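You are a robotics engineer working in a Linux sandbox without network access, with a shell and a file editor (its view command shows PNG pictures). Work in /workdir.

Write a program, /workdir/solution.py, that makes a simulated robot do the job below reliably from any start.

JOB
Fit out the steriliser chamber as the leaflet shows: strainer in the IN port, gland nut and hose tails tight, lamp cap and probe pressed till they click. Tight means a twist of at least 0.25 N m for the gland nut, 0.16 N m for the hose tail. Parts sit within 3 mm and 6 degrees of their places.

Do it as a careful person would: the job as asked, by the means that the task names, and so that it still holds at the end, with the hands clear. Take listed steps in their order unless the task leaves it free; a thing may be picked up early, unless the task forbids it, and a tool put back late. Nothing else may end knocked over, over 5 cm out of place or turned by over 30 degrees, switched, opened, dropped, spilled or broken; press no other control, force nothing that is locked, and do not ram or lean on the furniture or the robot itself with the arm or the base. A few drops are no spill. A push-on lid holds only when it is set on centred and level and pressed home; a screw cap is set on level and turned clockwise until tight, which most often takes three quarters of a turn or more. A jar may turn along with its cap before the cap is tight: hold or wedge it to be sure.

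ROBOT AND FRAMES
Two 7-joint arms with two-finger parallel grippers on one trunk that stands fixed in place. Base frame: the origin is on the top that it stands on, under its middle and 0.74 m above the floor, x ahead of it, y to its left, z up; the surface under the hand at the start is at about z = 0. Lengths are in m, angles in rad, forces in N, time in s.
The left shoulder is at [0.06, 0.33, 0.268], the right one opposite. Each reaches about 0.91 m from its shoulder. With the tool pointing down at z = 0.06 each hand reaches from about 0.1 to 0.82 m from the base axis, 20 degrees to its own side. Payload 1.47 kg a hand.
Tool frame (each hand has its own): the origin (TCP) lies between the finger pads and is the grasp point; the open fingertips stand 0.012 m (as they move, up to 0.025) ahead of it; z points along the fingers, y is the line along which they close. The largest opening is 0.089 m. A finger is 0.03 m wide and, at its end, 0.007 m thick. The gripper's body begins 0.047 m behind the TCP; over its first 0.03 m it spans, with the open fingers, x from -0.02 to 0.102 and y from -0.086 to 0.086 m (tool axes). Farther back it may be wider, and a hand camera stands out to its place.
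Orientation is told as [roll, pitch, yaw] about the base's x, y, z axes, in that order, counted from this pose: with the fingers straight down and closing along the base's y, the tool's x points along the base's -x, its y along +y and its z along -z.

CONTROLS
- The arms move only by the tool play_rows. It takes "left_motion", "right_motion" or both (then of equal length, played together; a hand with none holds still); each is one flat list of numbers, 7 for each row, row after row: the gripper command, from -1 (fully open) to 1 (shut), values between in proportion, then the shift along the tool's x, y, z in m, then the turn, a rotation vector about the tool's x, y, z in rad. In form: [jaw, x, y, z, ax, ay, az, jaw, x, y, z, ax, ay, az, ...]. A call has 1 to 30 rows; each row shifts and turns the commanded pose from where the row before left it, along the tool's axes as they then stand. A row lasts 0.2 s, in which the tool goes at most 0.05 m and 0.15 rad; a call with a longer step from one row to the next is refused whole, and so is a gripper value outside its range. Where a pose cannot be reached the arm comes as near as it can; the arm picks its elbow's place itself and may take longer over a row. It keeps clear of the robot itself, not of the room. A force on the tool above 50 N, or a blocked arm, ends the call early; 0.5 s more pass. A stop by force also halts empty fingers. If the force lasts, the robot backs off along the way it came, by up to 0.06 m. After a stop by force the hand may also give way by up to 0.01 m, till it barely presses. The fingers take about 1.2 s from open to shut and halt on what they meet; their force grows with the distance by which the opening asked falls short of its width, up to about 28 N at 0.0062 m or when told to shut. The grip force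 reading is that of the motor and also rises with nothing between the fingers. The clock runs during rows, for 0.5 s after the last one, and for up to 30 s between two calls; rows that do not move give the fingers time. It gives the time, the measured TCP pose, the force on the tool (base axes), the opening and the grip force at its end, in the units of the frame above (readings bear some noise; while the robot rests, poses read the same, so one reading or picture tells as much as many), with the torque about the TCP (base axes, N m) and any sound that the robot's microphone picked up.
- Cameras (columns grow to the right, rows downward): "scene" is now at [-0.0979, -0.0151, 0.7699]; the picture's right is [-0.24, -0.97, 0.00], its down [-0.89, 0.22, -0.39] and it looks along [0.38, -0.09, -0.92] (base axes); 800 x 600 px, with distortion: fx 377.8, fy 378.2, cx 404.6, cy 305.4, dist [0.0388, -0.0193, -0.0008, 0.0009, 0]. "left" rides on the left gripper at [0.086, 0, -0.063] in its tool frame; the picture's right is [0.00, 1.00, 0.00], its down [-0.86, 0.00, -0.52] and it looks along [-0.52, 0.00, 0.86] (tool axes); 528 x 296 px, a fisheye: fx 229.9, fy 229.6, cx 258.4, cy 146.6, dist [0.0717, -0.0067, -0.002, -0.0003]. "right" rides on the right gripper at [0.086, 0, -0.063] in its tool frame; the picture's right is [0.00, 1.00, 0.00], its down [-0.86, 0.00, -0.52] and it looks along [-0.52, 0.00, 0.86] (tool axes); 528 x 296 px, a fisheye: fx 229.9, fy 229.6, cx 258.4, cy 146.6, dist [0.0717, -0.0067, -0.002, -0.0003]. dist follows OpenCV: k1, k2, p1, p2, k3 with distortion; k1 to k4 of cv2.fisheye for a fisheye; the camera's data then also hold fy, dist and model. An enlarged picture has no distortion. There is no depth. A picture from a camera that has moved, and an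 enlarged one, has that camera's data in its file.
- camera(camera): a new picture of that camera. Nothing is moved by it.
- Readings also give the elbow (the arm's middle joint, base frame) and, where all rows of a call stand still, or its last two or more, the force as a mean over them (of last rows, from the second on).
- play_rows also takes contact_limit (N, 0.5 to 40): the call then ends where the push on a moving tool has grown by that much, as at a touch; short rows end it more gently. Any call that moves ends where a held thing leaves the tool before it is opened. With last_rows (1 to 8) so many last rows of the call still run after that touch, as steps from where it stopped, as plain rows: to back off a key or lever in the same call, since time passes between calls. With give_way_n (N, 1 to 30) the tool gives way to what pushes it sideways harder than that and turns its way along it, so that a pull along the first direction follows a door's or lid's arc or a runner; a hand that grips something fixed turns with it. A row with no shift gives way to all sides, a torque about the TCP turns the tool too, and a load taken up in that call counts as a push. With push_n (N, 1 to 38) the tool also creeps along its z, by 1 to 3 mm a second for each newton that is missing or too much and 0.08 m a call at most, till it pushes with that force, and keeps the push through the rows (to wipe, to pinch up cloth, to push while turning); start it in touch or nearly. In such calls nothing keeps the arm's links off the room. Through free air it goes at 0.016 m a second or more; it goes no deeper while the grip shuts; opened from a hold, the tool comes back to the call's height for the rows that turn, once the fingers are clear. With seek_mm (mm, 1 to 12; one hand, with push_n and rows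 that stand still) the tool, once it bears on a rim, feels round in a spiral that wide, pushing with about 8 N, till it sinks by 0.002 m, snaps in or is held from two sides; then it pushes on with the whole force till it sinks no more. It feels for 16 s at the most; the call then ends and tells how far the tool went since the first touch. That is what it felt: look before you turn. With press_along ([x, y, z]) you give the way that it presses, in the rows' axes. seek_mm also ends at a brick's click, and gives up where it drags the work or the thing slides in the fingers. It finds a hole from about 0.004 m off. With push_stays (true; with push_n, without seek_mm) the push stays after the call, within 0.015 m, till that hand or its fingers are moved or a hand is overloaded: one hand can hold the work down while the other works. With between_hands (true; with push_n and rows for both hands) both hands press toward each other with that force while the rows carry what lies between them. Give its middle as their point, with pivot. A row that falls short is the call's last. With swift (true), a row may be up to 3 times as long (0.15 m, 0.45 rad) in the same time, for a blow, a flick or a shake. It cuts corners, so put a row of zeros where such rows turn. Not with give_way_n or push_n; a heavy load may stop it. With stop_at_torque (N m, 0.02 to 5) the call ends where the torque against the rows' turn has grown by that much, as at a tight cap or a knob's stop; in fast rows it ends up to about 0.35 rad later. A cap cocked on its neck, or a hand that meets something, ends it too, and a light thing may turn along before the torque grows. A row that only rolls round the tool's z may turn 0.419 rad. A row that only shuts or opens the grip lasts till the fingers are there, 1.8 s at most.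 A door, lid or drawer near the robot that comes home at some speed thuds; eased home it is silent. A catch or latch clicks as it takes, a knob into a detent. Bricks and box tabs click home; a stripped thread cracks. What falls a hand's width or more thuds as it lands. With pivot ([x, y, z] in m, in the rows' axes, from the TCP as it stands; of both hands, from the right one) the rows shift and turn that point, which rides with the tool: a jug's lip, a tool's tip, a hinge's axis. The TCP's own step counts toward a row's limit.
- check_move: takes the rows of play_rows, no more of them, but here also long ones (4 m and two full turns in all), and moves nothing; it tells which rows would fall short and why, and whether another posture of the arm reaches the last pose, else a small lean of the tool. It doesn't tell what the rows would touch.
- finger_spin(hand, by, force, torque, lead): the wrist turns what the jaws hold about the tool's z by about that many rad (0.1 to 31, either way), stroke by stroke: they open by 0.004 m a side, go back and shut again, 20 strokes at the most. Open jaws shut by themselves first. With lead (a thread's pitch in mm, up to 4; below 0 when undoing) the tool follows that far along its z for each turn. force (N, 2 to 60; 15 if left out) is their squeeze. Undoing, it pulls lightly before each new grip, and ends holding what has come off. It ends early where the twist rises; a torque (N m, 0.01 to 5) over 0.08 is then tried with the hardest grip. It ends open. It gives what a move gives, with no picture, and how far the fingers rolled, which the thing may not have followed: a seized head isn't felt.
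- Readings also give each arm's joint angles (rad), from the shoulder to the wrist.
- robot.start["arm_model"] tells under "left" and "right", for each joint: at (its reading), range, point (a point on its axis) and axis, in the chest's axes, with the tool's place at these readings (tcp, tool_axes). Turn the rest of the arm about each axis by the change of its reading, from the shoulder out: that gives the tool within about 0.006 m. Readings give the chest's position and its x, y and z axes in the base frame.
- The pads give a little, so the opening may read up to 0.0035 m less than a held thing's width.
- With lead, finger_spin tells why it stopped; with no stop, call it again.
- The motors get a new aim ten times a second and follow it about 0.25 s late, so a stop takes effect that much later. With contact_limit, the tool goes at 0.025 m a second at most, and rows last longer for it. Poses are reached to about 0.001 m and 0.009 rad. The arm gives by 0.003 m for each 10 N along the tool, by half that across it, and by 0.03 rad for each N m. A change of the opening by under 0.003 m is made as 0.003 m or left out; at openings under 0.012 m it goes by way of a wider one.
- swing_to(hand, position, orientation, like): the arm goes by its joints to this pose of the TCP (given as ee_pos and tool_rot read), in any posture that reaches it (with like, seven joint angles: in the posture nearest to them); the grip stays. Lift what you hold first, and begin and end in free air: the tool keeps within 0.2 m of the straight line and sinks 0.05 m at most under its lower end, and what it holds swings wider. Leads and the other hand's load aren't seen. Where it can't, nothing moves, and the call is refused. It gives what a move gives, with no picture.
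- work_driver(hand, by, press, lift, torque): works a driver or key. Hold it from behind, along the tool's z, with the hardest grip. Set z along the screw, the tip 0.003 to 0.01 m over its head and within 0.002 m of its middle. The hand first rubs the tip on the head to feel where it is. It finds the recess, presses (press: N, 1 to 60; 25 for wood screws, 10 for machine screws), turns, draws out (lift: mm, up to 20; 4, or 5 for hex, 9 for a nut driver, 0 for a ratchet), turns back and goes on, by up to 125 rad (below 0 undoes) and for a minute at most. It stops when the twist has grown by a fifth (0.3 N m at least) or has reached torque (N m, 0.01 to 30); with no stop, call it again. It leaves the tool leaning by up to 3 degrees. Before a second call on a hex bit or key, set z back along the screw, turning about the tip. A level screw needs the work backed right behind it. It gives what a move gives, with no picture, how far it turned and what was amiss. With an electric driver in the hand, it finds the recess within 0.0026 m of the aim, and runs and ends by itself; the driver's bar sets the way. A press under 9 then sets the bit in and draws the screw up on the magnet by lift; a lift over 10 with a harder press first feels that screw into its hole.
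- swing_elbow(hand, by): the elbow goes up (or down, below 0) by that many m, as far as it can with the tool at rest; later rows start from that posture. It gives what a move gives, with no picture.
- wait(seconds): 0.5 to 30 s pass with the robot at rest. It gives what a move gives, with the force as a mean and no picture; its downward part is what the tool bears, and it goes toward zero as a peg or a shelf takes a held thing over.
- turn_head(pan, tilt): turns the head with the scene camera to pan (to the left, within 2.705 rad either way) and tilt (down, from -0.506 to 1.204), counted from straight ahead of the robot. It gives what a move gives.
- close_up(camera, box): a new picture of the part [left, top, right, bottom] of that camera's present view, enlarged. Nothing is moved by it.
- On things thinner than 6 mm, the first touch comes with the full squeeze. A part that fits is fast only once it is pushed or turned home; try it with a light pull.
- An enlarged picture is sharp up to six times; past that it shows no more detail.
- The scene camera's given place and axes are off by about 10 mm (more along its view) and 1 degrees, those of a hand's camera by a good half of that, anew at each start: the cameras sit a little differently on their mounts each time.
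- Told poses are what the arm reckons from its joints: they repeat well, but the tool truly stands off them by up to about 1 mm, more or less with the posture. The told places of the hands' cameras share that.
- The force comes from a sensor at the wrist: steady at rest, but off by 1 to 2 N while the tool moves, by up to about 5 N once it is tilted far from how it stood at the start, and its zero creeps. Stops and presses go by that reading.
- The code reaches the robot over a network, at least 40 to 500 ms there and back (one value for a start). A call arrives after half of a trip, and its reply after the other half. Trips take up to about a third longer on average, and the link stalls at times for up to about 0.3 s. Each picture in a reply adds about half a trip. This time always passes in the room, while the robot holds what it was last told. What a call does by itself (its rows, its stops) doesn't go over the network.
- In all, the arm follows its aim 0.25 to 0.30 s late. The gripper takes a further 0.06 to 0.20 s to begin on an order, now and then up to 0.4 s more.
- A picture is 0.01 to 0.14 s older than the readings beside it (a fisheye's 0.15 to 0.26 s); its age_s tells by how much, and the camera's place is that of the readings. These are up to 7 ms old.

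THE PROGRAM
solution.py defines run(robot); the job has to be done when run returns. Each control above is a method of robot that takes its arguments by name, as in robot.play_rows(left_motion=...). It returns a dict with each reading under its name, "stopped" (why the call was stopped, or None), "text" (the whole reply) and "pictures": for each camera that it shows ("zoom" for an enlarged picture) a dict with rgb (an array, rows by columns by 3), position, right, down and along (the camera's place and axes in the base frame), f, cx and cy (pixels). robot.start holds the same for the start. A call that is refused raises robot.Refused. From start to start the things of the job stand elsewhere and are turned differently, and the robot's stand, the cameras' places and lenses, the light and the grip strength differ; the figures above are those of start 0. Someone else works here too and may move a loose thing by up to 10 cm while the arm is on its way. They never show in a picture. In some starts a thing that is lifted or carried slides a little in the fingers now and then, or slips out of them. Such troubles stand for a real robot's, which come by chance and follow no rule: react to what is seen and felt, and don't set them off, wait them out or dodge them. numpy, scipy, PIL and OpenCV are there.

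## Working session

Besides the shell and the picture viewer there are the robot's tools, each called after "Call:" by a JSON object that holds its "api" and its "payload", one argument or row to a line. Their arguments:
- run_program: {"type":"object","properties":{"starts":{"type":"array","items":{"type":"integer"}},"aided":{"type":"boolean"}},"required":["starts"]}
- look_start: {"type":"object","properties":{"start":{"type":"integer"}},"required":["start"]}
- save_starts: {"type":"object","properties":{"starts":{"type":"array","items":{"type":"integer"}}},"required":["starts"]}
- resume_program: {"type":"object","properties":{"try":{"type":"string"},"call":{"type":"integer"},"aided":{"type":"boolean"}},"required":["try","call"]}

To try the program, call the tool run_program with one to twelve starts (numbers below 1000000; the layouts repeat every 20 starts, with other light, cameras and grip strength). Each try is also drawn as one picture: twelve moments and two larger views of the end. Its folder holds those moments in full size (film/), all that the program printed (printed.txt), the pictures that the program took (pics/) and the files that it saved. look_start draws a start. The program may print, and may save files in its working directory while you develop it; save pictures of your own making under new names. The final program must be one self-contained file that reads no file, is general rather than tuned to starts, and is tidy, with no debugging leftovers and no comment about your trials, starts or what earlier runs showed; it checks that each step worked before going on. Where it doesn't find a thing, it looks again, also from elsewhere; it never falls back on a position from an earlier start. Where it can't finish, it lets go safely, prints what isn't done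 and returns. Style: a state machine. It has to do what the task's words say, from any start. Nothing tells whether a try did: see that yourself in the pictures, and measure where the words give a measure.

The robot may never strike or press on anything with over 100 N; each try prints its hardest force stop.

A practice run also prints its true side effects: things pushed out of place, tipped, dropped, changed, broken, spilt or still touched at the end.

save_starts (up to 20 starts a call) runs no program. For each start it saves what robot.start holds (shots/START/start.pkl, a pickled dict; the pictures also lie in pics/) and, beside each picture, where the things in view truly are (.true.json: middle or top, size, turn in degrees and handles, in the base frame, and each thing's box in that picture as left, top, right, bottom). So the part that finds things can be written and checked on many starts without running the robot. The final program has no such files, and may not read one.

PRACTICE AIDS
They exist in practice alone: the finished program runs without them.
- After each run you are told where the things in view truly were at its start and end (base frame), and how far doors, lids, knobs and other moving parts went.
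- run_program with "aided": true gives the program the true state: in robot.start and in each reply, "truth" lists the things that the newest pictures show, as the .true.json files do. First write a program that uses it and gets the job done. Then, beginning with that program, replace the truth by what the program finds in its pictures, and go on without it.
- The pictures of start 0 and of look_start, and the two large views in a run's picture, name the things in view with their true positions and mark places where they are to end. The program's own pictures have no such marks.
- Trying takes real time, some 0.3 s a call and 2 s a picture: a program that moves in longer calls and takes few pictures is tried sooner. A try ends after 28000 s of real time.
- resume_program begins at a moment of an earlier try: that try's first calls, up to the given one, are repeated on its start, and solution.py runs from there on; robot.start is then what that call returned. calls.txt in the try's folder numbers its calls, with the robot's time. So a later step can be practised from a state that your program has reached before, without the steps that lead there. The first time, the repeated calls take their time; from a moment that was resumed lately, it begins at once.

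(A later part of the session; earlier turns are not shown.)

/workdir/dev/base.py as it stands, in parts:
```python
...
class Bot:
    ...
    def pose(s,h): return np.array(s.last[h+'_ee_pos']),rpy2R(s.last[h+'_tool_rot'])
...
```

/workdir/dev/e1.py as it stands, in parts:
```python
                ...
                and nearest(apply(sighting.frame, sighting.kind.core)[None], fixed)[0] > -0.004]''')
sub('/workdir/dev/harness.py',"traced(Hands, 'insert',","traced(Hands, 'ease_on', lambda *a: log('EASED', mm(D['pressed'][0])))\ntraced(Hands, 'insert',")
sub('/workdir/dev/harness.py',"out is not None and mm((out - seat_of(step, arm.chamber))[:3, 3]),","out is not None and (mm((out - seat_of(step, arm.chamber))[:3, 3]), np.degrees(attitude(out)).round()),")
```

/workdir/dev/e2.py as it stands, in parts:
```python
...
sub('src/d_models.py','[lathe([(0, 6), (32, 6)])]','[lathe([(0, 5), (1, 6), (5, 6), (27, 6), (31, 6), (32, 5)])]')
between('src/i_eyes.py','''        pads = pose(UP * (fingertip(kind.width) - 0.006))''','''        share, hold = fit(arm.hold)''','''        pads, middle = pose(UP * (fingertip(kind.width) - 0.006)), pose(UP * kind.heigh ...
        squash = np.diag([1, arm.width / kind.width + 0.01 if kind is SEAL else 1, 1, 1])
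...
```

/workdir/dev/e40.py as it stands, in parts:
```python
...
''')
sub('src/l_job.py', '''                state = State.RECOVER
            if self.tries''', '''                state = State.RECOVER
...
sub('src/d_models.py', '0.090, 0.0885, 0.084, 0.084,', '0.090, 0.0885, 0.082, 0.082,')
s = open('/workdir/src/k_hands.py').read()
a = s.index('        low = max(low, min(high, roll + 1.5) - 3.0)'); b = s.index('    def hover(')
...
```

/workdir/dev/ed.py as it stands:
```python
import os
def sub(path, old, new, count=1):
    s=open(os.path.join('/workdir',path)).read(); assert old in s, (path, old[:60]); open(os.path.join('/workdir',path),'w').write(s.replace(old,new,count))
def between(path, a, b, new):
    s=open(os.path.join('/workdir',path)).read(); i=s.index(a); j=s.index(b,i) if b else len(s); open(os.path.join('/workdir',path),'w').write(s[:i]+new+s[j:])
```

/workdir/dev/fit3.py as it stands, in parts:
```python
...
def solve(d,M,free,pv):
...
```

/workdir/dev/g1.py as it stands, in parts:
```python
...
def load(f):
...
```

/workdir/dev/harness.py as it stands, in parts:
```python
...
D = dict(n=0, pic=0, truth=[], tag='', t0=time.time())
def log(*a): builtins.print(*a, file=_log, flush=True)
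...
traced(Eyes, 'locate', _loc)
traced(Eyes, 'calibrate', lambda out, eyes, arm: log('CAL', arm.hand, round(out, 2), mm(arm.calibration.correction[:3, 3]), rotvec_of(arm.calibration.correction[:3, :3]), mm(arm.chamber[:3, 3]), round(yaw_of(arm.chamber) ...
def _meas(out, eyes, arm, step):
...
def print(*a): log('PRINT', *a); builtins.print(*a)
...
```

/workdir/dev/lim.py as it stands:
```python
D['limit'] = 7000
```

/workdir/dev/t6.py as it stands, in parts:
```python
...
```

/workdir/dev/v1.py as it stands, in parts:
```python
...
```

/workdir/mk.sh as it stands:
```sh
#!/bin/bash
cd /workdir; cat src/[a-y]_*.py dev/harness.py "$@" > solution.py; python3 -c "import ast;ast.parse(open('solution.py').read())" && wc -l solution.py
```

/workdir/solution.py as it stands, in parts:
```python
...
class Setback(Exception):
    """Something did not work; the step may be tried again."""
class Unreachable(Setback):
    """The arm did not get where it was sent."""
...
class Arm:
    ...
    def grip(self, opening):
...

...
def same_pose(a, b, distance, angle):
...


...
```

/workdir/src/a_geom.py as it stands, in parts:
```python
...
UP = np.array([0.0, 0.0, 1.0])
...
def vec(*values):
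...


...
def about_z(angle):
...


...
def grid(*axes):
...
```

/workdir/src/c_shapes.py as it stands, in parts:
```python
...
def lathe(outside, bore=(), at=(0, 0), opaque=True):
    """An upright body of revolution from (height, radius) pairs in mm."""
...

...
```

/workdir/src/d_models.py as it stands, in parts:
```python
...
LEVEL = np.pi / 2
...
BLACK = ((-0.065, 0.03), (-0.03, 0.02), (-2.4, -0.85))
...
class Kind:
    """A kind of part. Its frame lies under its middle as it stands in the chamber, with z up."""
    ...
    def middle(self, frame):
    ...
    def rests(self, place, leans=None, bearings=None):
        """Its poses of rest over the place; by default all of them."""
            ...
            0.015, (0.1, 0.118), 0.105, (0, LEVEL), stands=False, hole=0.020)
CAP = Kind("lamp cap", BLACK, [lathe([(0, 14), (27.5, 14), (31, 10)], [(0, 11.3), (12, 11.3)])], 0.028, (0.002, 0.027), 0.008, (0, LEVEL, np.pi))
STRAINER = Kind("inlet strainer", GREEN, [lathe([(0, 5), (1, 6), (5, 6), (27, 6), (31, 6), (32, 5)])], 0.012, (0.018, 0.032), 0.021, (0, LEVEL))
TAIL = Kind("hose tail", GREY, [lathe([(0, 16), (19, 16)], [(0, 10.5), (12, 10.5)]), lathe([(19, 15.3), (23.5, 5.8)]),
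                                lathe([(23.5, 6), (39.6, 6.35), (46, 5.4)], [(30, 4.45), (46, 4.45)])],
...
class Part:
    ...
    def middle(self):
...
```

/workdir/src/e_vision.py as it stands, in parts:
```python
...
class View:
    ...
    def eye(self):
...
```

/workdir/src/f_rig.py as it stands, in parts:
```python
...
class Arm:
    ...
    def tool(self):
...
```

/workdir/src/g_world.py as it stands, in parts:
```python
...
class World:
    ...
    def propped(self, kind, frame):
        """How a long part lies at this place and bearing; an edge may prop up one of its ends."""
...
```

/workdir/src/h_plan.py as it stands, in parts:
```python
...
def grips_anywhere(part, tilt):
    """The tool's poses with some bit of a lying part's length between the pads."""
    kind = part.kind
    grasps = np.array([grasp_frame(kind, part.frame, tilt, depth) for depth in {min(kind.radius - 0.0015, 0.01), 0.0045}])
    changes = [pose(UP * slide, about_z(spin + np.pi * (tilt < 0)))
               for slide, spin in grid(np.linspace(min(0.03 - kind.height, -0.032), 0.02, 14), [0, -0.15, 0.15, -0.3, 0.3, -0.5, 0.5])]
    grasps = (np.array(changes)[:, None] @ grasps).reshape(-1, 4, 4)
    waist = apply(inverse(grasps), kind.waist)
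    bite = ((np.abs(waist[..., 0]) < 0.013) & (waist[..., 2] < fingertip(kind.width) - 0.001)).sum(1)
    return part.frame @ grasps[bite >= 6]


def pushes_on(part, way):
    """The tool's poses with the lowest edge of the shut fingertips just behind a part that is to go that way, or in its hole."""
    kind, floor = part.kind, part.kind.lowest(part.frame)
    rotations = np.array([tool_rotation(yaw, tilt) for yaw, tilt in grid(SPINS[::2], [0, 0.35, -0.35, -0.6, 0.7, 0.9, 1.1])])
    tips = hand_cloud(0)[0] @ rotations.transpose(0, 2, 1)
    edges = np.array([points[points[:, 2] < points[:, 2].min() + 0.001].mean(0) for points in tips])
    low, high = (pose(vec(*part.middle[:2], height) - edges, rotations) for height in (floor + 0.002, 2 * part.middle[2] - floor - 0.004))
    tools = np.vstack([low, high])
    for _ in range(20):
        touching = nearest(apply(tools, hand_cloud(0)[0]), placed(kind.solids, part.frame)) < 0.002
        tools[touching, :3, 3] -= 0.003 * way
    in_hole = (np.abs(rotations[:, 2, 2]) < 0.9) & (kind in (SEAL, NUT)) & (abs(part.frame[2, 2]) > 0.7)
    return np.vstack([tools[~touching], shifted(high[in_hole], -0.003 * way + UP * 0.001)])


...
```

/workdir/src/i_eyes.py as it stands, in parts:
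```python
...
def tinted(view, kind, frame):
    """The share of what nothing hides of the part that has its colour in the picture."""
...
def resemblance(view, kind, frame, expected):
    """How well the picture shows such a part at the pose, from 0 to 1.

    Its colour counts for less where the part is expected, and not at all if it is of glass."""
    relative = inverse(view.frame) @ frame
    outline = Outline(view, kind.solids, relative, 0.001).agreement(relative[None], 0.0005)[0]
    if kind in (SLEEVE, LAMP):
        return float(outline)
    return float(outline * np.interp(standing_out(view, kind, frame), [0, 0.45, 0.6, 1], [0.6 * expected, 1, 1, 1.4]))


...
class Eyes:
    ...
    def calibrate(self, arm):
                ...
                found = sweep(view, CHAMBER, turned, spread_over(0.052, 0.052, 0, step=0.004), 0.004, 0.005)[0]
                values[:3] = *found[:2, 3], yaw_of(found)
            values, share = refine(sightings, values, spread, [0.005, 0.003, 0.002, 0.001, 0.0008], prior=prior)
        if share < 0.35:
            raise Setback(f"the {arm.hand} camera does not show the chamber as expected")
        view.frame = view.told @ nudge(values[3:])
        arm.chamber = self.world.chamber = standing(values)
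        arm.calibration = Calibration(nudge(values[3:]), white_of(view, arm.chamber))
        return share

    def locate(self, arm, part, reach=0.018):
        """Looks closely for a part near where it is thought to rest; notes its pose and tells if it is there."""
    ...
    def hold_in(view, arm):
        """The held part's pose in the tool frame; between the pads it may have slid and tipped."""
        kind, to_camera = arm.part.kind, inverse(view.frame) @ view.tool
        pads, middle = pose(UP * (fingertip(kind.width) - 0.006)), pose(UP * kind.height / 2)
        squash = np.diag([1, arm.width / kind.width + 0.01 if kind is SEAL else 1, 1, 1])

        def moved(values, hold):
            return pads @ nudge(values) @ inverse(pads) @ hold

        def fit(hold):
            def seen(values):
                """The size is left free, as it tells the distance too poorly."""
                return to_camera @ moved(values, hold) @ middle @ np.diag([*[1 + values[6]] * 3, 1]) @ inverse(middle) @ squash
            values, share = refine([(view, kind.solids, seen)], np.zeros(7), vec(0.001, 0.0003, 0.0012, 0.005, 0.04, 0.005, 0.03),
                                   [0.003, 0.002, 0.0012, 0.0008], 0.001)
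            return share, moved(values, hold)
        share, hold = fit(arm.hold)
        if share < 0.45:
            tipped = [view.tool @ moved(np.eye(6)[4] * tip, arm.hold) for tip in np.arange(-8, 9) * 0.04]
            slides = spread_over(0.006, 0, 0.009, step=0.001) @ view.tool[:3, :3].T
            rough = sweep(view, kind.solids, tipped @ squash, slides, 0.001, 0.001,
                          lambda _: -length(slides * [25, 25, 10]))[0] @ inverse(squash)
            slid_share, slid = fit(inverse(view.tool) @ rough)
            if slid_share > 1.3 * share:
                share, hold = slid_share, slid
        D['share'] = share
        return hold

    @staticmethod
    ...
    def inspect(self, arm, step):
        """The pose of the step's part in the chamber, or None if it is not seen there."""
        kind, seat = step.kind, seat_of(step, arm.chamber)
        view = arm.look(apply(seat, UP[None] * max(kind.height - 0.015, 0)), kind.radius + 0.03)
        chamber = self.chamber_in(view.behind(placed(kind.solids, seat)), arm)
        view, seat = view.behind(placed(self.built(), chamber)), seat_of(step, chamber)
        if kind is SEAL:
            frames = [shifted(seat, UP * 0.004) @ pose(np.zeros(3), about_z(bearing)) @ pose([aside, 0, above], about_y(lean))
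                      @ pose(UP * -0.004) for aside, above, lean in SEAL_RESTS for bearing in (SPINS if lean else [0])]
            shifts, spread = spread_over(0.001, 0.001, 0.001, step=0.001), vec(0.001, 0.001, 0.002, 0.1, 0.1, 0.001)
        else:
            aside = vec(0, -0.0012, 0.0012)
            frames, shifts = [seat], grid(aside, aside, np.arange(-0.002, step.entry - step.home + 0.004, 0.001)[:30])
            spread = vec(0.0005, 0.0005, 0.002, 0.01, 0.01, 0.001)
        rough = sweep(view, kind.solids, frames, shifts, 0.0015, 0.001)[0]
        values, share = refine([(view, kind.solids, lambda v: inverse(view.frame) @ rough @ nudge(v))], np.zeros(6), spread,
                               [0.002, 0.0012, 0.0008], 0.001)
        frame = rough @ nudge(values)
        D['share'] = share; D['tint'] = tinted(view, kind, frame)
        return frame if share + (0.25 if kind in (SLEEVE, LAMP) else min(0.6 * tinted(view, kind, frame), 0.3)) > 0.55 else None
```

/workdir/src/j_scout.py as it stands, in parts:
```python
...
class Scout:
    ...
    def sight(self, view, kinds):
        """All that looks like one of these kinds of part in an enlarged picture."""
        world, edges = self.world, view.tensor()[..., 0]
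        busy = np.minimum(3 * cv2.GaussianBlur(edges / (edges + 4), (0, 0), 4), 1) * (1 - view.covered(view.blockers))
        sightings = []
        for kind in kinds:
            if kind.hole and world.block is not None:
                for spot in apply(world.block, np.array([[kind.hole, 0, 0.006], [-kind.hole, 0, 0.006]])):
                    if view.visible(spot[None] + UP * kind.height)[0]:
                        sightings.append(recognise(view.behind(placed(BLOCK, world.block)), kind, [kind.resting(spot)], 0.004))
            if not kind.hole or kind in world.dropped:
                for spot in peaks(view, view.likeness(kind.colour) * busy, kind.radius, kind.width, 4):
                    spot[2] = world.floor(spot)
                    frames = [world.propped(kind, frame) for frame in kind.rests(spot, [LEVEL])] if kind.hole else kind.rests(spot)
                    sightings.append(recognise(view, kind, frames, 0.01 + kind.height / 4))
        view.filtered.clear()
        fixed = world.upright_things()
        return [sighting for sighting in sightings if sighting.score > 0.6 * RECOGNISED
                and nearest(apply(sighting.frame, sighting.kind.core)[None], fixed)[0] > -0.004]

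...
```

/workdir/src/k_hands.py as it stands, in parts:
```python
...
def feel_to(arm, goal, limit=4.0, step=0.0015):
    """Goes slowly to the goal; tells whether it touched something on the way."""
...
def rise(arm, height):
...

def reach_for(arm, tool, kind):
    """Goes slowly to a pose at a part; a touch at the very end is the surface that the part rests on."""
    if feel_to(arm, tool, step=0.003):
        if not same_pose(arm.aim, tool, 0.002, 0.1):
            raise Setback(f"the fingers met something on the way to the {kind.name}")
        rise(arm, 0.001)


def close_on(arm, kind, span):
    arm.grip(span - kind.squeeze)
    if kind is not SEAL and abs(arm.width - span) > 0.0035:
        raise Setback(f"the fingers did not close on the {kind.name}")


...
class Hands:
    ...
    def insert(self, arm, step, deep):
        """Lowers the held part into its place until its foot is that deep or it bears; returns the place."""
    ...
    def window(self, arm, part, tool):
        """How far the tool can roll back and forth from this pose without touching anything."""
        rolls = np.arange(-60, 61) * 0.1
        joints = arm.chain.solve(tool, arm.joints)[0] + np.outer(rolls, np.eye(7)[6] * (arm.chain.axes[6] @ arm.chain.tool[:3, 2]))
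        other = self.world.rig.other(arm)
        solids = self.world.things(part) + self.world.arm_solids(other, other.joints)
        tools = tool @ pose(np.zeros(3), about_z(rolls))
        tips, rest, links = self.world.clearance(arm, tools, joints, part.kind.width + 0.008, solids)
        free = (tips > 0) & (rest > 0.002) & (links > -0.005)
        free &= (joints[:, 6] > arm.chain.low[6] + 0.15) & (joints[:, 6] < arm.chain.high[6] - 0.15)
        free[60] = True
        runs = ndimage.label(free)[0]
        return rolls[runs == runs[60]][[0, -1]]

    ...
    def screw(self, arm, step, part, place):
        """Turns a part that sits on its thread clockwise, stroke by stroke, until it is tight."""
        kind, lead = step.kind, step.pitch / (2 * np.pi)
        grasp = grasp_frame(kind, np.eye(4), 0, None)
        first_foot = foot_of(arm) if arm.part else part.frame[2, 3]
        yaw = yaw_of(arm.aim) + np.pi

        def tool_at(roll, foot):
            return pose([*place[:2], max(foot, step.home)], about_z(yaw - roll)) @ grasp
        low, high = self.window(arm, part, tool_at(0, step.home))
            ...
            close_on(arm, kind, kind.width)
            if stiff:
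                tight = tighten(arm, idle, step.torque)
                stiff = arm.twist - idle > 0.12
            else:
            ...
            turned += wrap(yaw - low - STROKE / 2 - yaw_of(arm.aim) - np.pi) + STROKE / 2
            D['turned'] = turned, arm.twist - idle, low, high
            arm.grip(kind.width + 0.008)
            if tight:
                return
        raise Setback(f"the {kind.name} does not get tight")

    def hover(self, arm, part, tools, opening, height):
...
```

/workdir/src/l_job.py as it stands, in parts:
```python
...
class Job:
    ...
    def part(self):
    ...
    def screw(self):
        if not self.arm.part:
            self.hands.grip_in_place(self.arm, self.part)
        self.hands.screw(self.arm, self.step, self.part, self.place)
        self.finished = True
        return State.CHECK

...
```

```bash
cd /workdir; cp -r src dev/src_after_044; python3 - <<'E'
import sys; sys.path.insert(0,'dev')
from ed import *
between('src/k_hands.py','def reach_for','def close_on','''def reach_for(arm, tool, kind):
    """Goes slowly to a pose at a part; a touch at the very end is the surface that the part rests on."""
    if feel_to(arm, tool, step=0.003):
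        if not same_pose(arm.aim, tool, 0.002, 0.1):
            raise Setback(f"the fingers met something on the way to the {kind.name}")
        rise(arm, 0.001)
    elif not same_pose(arm.aim, tool, 0.005, 0.1):
        raise Unreachable(f"the {arm.hand} hand fell short of the {kind.name}")


''')
sub('src/k_hands.py','''            D['turned'] = turned, arm.twist - idle, low, high
            arm.grip(kind.width + 0.008)
            if tight:
                return
''','''            D['turned'] = turned, arm.twist - idle, low, high
            twist = arm.twist - idle
            arm.grip(kind.width + 0.008)
            if tight:
                return twist
''')
sub('src/k_hands.py','''"""Turns a part that sits on its thread clockwise, stroke by stroke, until it is tight."""''','''"""Turns a part that sits on its thread clockwise, stroke by stroke, until it is tight; returns the twist."""''')
sub('src/l_job.py','''        self.hands.screw(self.arm, self.step, self.part, self.place)
''','''        twist = self.hands.screw(self.arm, self.step, self.part, self.place)
        print(f"The {self.part.kind.name} bears a twist of {twist:.2f} N m.")
''')
sub('src/i_eyes.py','''        return share

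    def locate''','''        D['share'] = share

    def locate''')
sub('src/i_eyes.py',"D['share'] = share; D['tint'] = tinted(view, kind, frame)","D['share'], D['tint'] = share, tinted(view, kind, frame)")
sub('src/i_eyes.py','at the pose, from 0 to 1.','at the pose; 0 is not at all.')
sub('dev/harness.py',"log('CAL', arm.hand, round(out, 2),","log('CAL', arm.hand, round(D['share'], 2),")
E
cat > final.sh <<'E'
#!/bin/bash
cd /workdir; cat src/[a-y]_*.py | grep -v "^ *D\[" > solution.py; python3 -c "import ast;ast.parse(open('solution.py').read())" && wc -l solution.py
E
chmod +x final.sh; ./final.sh; grep -n "D\[" solution.py; awk 'length>130{print FILENAME": "FNR": "length}' src/*.py
python3 - <<'E'
import ast,collections,re
src=open('/workdir/solution.py').read(); t=ast.parse(src)
names=collections.Counter(re.findall(r'[A-Za-z_][A-Za-z_0-9]*',src))
for n in ast.walk(t):
    if isinstance(n,(ast.FunctionDef,ast.ClassDef)) and names[n.name]<2: print('unused def',n.name)
    if isinstance(n,ast.Name) and isinstance(n.ctx,ast.Store) and names[n.id]<2: print('unused name',n.id)
    if isinstance(n,ast.Attribute) and isinstance(n.ctx,ast.Store) and names[n.attr]<2: print('unused attr',n.attr)
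    if isinstance(n,(ast.Import,ast.ImportFrom)):
        for a in n.names:
            if names[a.asname or a.name]<2: print('unused import',a.name)
    if isinstance(n,ast.FunctionDef):
        loads={x.id for x in ast.walk(n) if isinstance(x,ast.Name) and isinstance(x.ctx,ast.Load)}
        for x in ast.walk(n):
            if isinstance(x,ast.Name) and isinstance(x.ctx,ast.Store) and x.id not in loads and x.id!='_': print('unused local',n.name,x.id)
        for a in n.args.args:
            if a.arg not in loads and a.arg!='self': print('unused arg',n.name,a.arg)
E
ls shots | head -30; ls shots/3 shots/3/pics
```

```text
2440 solution.py
src/d_models.py: 150: 145
src/d_models.py: 151: 144
src/h_plan.py: 55: 135
src/h_plan.py: 68: 138
src/j_scout.py: 106: 131
src/k_hands.py: 203: 131
unused arg edges eye
unused def choose
unused def check
unused def recover
0
1
10
11
12
13
14
15
16
17
18
19
2
3
4
5
6
7
8
9
shots/3:
pics
start.pkl

shots/3/pics:
000_left.json
000_left.png
000_left.true.json
000_right.json
000_right.png
000_right.true.json
000_scene.json
000_scene.png
000_scene.true.json
```

```bash
cd /workdir; python3 - <<'E'
import sys; sys.path.insert(0,'dev')
from ed import *
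sub('src/d_models.py','''CAP = Kind("lamp cap", BLACK, [lathe([(0, 14), (27.5, 14), (31, 10)], [(0, 11.3), (12, 11.3)])], 0.028, (0.002, 0.027), 0.008, (0, LEVEL, np.pi))''',
'''CAP = Kind("lamp cap", BLACK, [lathe([(0, 14), (27.5, 14), (31, 10)], [(0, 11.3), (12, 11.3)])],
           0.028, (0.002, 0.027), 0.008, (0, LEVEL, np.pi))''')
sub('src/d_models.py','''(31, 6), (32, 5)])], 0.012, (0.018, 0.032), 0.021, (0, LEVEL))''','''(31, 6), (32, 5)])],
                0.012, (0.018, 0.032), 0.021, (0, LEVEL))''')
sub('src/h_plan.py','''    changes = [pose(UP * slide, about_z(spin + np.pi * (tilt < 0)))
               for slide, spin in grid(np.linspace(min(0.03 - kind.height, -0.032), 0.02, 14), [0, -0.15, 0.15, -0.3, 0.3, -0.5, 0.5])]
''','''    slides, spins = np.linspace(min(0.03 - kind.height, -0.032), 0.02, 14), [0, -0.15, 0.15, -0.3, 0.3, -0.5, 0.5]
    changes = [pose(UP * slide, about_z(spin + np.pi * (tilt < 0))) for slide, spin in grid(slides, spins)]
''')
sub('src/h_plan.py','''    low, high = (pose(vec(*part.middle[:2], height) - edges, rotations) for height in (floor + 0.002, 2 * part.middle[2] - floor - 0.004))
''','''    low, high = (pose(vec(*part.middle[:2], height) - edges, rotations)
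                 for height in (floor + 0.002, 2 * part.middle[2] - floor - 0.004))
''')
sub('src/j_scout.py','''                    frames = [world.propped(kind, frame) for frame in kind.rests(spot, [LEVEL])] if kind.hole else kind.rests(spot)
''','''                    frames = kind.rests(spot)
                    if kind.hole:
                        frames = [world.propped(kind, frame) for frame in kind.rests(spot, [LEVEL])]
''')
sub('src/k_hands.py','''        joints = arm.chain.solve(tool, arm.joints)[0] + np.outer(rolls, np.eye(7)[6] * (arm.chain.axes[6] @ arm.chain.tool[:3, 2]))
''','''        rolling = np.eye(7)[6] * (arm.chain.axes[6] @ arm.chain.tool[:3, 2])
        joints = arm.chain.solve(tool, arm.joints)[0] + np.outer(rolls, rolling)
''')
E
./final.sh; awk 'length>130{print FILENAME": "FNR": "length}' src/*.py
python3 - <<'E'
import json,cv2,numpy as np
ims=[]
for s in range(20):
    t=json.load(open(f'/workdir/shots/{s}/pics/000_scene.true.json'))
    th=t if isinstance(t,list) else t.get('things',t)
    im=cv2.imread(f'/workdir/shots/{s}/pics/000_scene.png')
    l=[x for x in th if 'leaflet' in x['name']]
    if s==0: print([x['name'] for x in th], l)
    if l:
        b=[int(v) for v in l[0]['box']]
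        c=im[max(b[1],0):b[3],max(b[0],0):b[2]]
    else: c=im
    ims.append(cv2.resize(c,(380,240),interpolation=cv2.INTER_CUBIC))
cv2.imwrite('/workdir/dev/leaflets.png',np.vstack([np.hstack(ims[i:i+4]) for i in range(0,20,4)]))
E
```

```text
2446 solution.py
['quartz sleeve', 'sleeve seal', 'purple lamp', 'inlet strainer', 'gland nut', 'lamp cap', 'hose tail', 'hose tail', 'temperature probe', 'leaflet', 'lamp block'] [{'name': 'leaflet', 'centre': [0.536, -0.012, 0.133], 'size': [0.42, 0.193, 0.265], 'yaw': -90.0, 'tilt': 0, 'foot_top_z': [0.0, 0.265], 'box': [215, 73, 435, 248]}]
```

View /workdir/dev/leaflets.png

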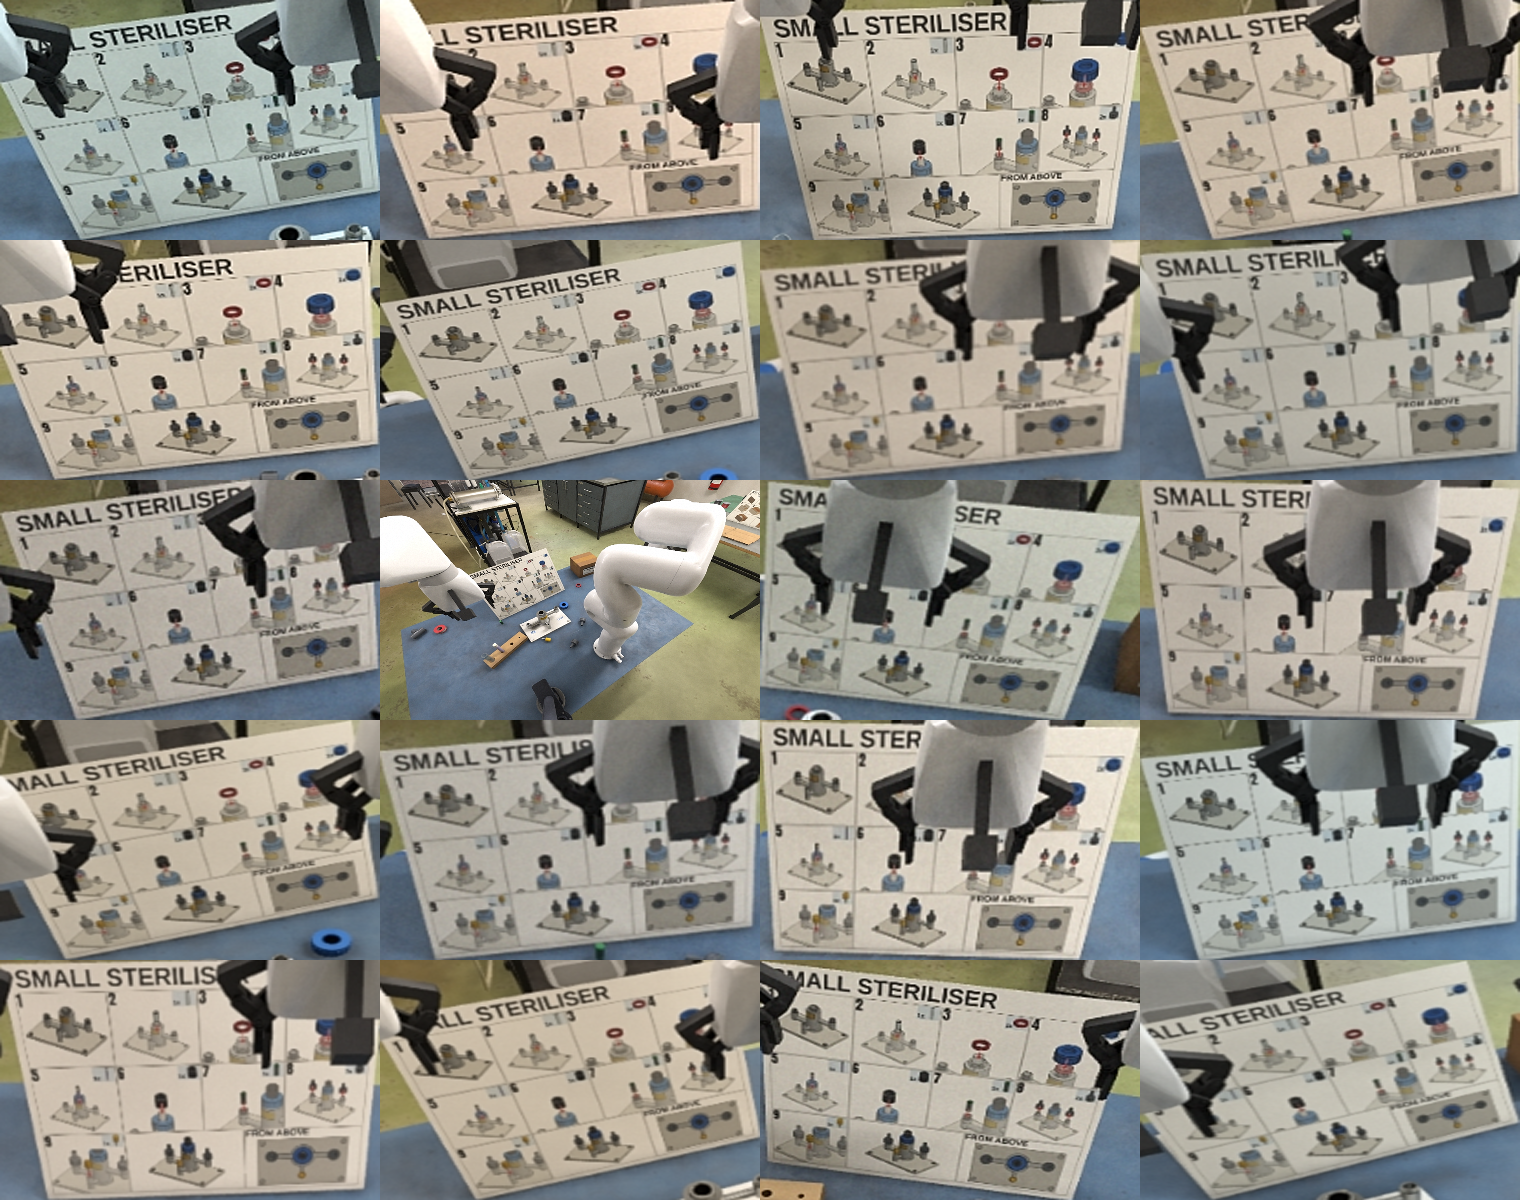

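```bash
cd /workdir; ./mk.sh dev/lim.py; mkdir -p /tmp/chk && cd /tmp/chk && python3 -c "
import importlib.util,sys
spec=importlib.util.spec_from_file_location('s','/workdir/solution.py'); m=importlib.util.module_from_spec(spec); sys.modules['s']=m; spec.loader.exec_module(m); print('ok', m.run)"; cd /workdir; timeout 500 python3 dev/t6.py "[4]" 2>&1 | tail -15
```

```text
2565 solution.py
ok <function run at 0x7fc4b59625c0>
Traceback (most recent call last):
  File "/workdir/dev/t6.py", line 2, in <module>
    CH=pickle.load(open('CH.pkl','rb'))
                   ~~~~^^^^^^^^^^^^^^^
FileNotFoundError: [Errno 2] No such file or directory: 'CH.pkl'
```

```bash
cd /workdir/dev; timeout 500 python3 t6.py "[4]" 2>&1 | tail -15; cat w8.py | head -20
```

```text
4 EARLY tail:r1.3/3.7 |slee:l0.0/1.7 |seal:l0.0/1.4 |nut:r-0.5/1.1 r0.0/1.7 |lamp:l0.0/1.2 |cap:r-0.5/1.6 r0.0/1.8 |stra:r0.0/2.1 |tail:r1.0/2.0 r0.0/1.7 |tail:r1.0/2.1 r0.0/1.6 |prob:r-0.7/1.9  44
from v1 import *
# regression of scouting and inspection with the new white and colours
for run in sys.argv[1:]:
    j=job_at(run+'/'+sorted((f for f in os.listdir('../runs/'+run) if f.endswith('choose.pkl')),key=lambda f:int(f.split('_')[1]))[0]); w=j.world
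    P=pics(run,lambda p:'calibrate' in p['tag'] or 'overview' in p['tag'] and p['tag'].startswith('sleeve') or 'inspect' in p['tag'])
    white={}
    for h in HANDS:
        cal=[p for p in P if p['cam']==h and 'calibrate' in p['tag']]; a=j.rig.arms[h=='right']
        white[h]=white_of(view_of(cal[2],a.calibration.correction),a.chamber)
    cal=[p for p in P if p['cam']=='scene' and 'calibrate' in p['tag']]; white['scene']=white_of(view_of(cal[0],j.rig.calibration.correction),w.chamber)
    for p in P: p['white']=white[p['cam']]
    arms=[s for a in j.rig.arms for s in w.arm_solids(a,w.parking(a)[1])[:4]]
    ov=[p for p in P if 'overview' in p['tag']][1:13]
    views=[view_of(p).behind(w.upright_things()+(arms if p['cam']=='scene' else [])) for p in ov]
    old=[q.middle if q.frame is not None else vec(9,9,9) for q in w.parts]; kinds=list(dict.fromkeys(q.kind for q in w.parts))
    S=[s for v in views for s in j.scout.sight(v,kinds)]; c=Scout.assign(S,w.parts)
    print(run,white['scene'].round(2),j.rig.calibration.white.round(2),' '.join(f"{q.kind.name[-4:]}:"+(f"{c[q].score:.2f}/{min(length(c[q].middle-o) for o in old)*1e3:.0f}" if q in c else '--') for q in w.parts),flush=True)
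    from types import SimpleNamespace as NS
    out=[]
    for p in P:
```

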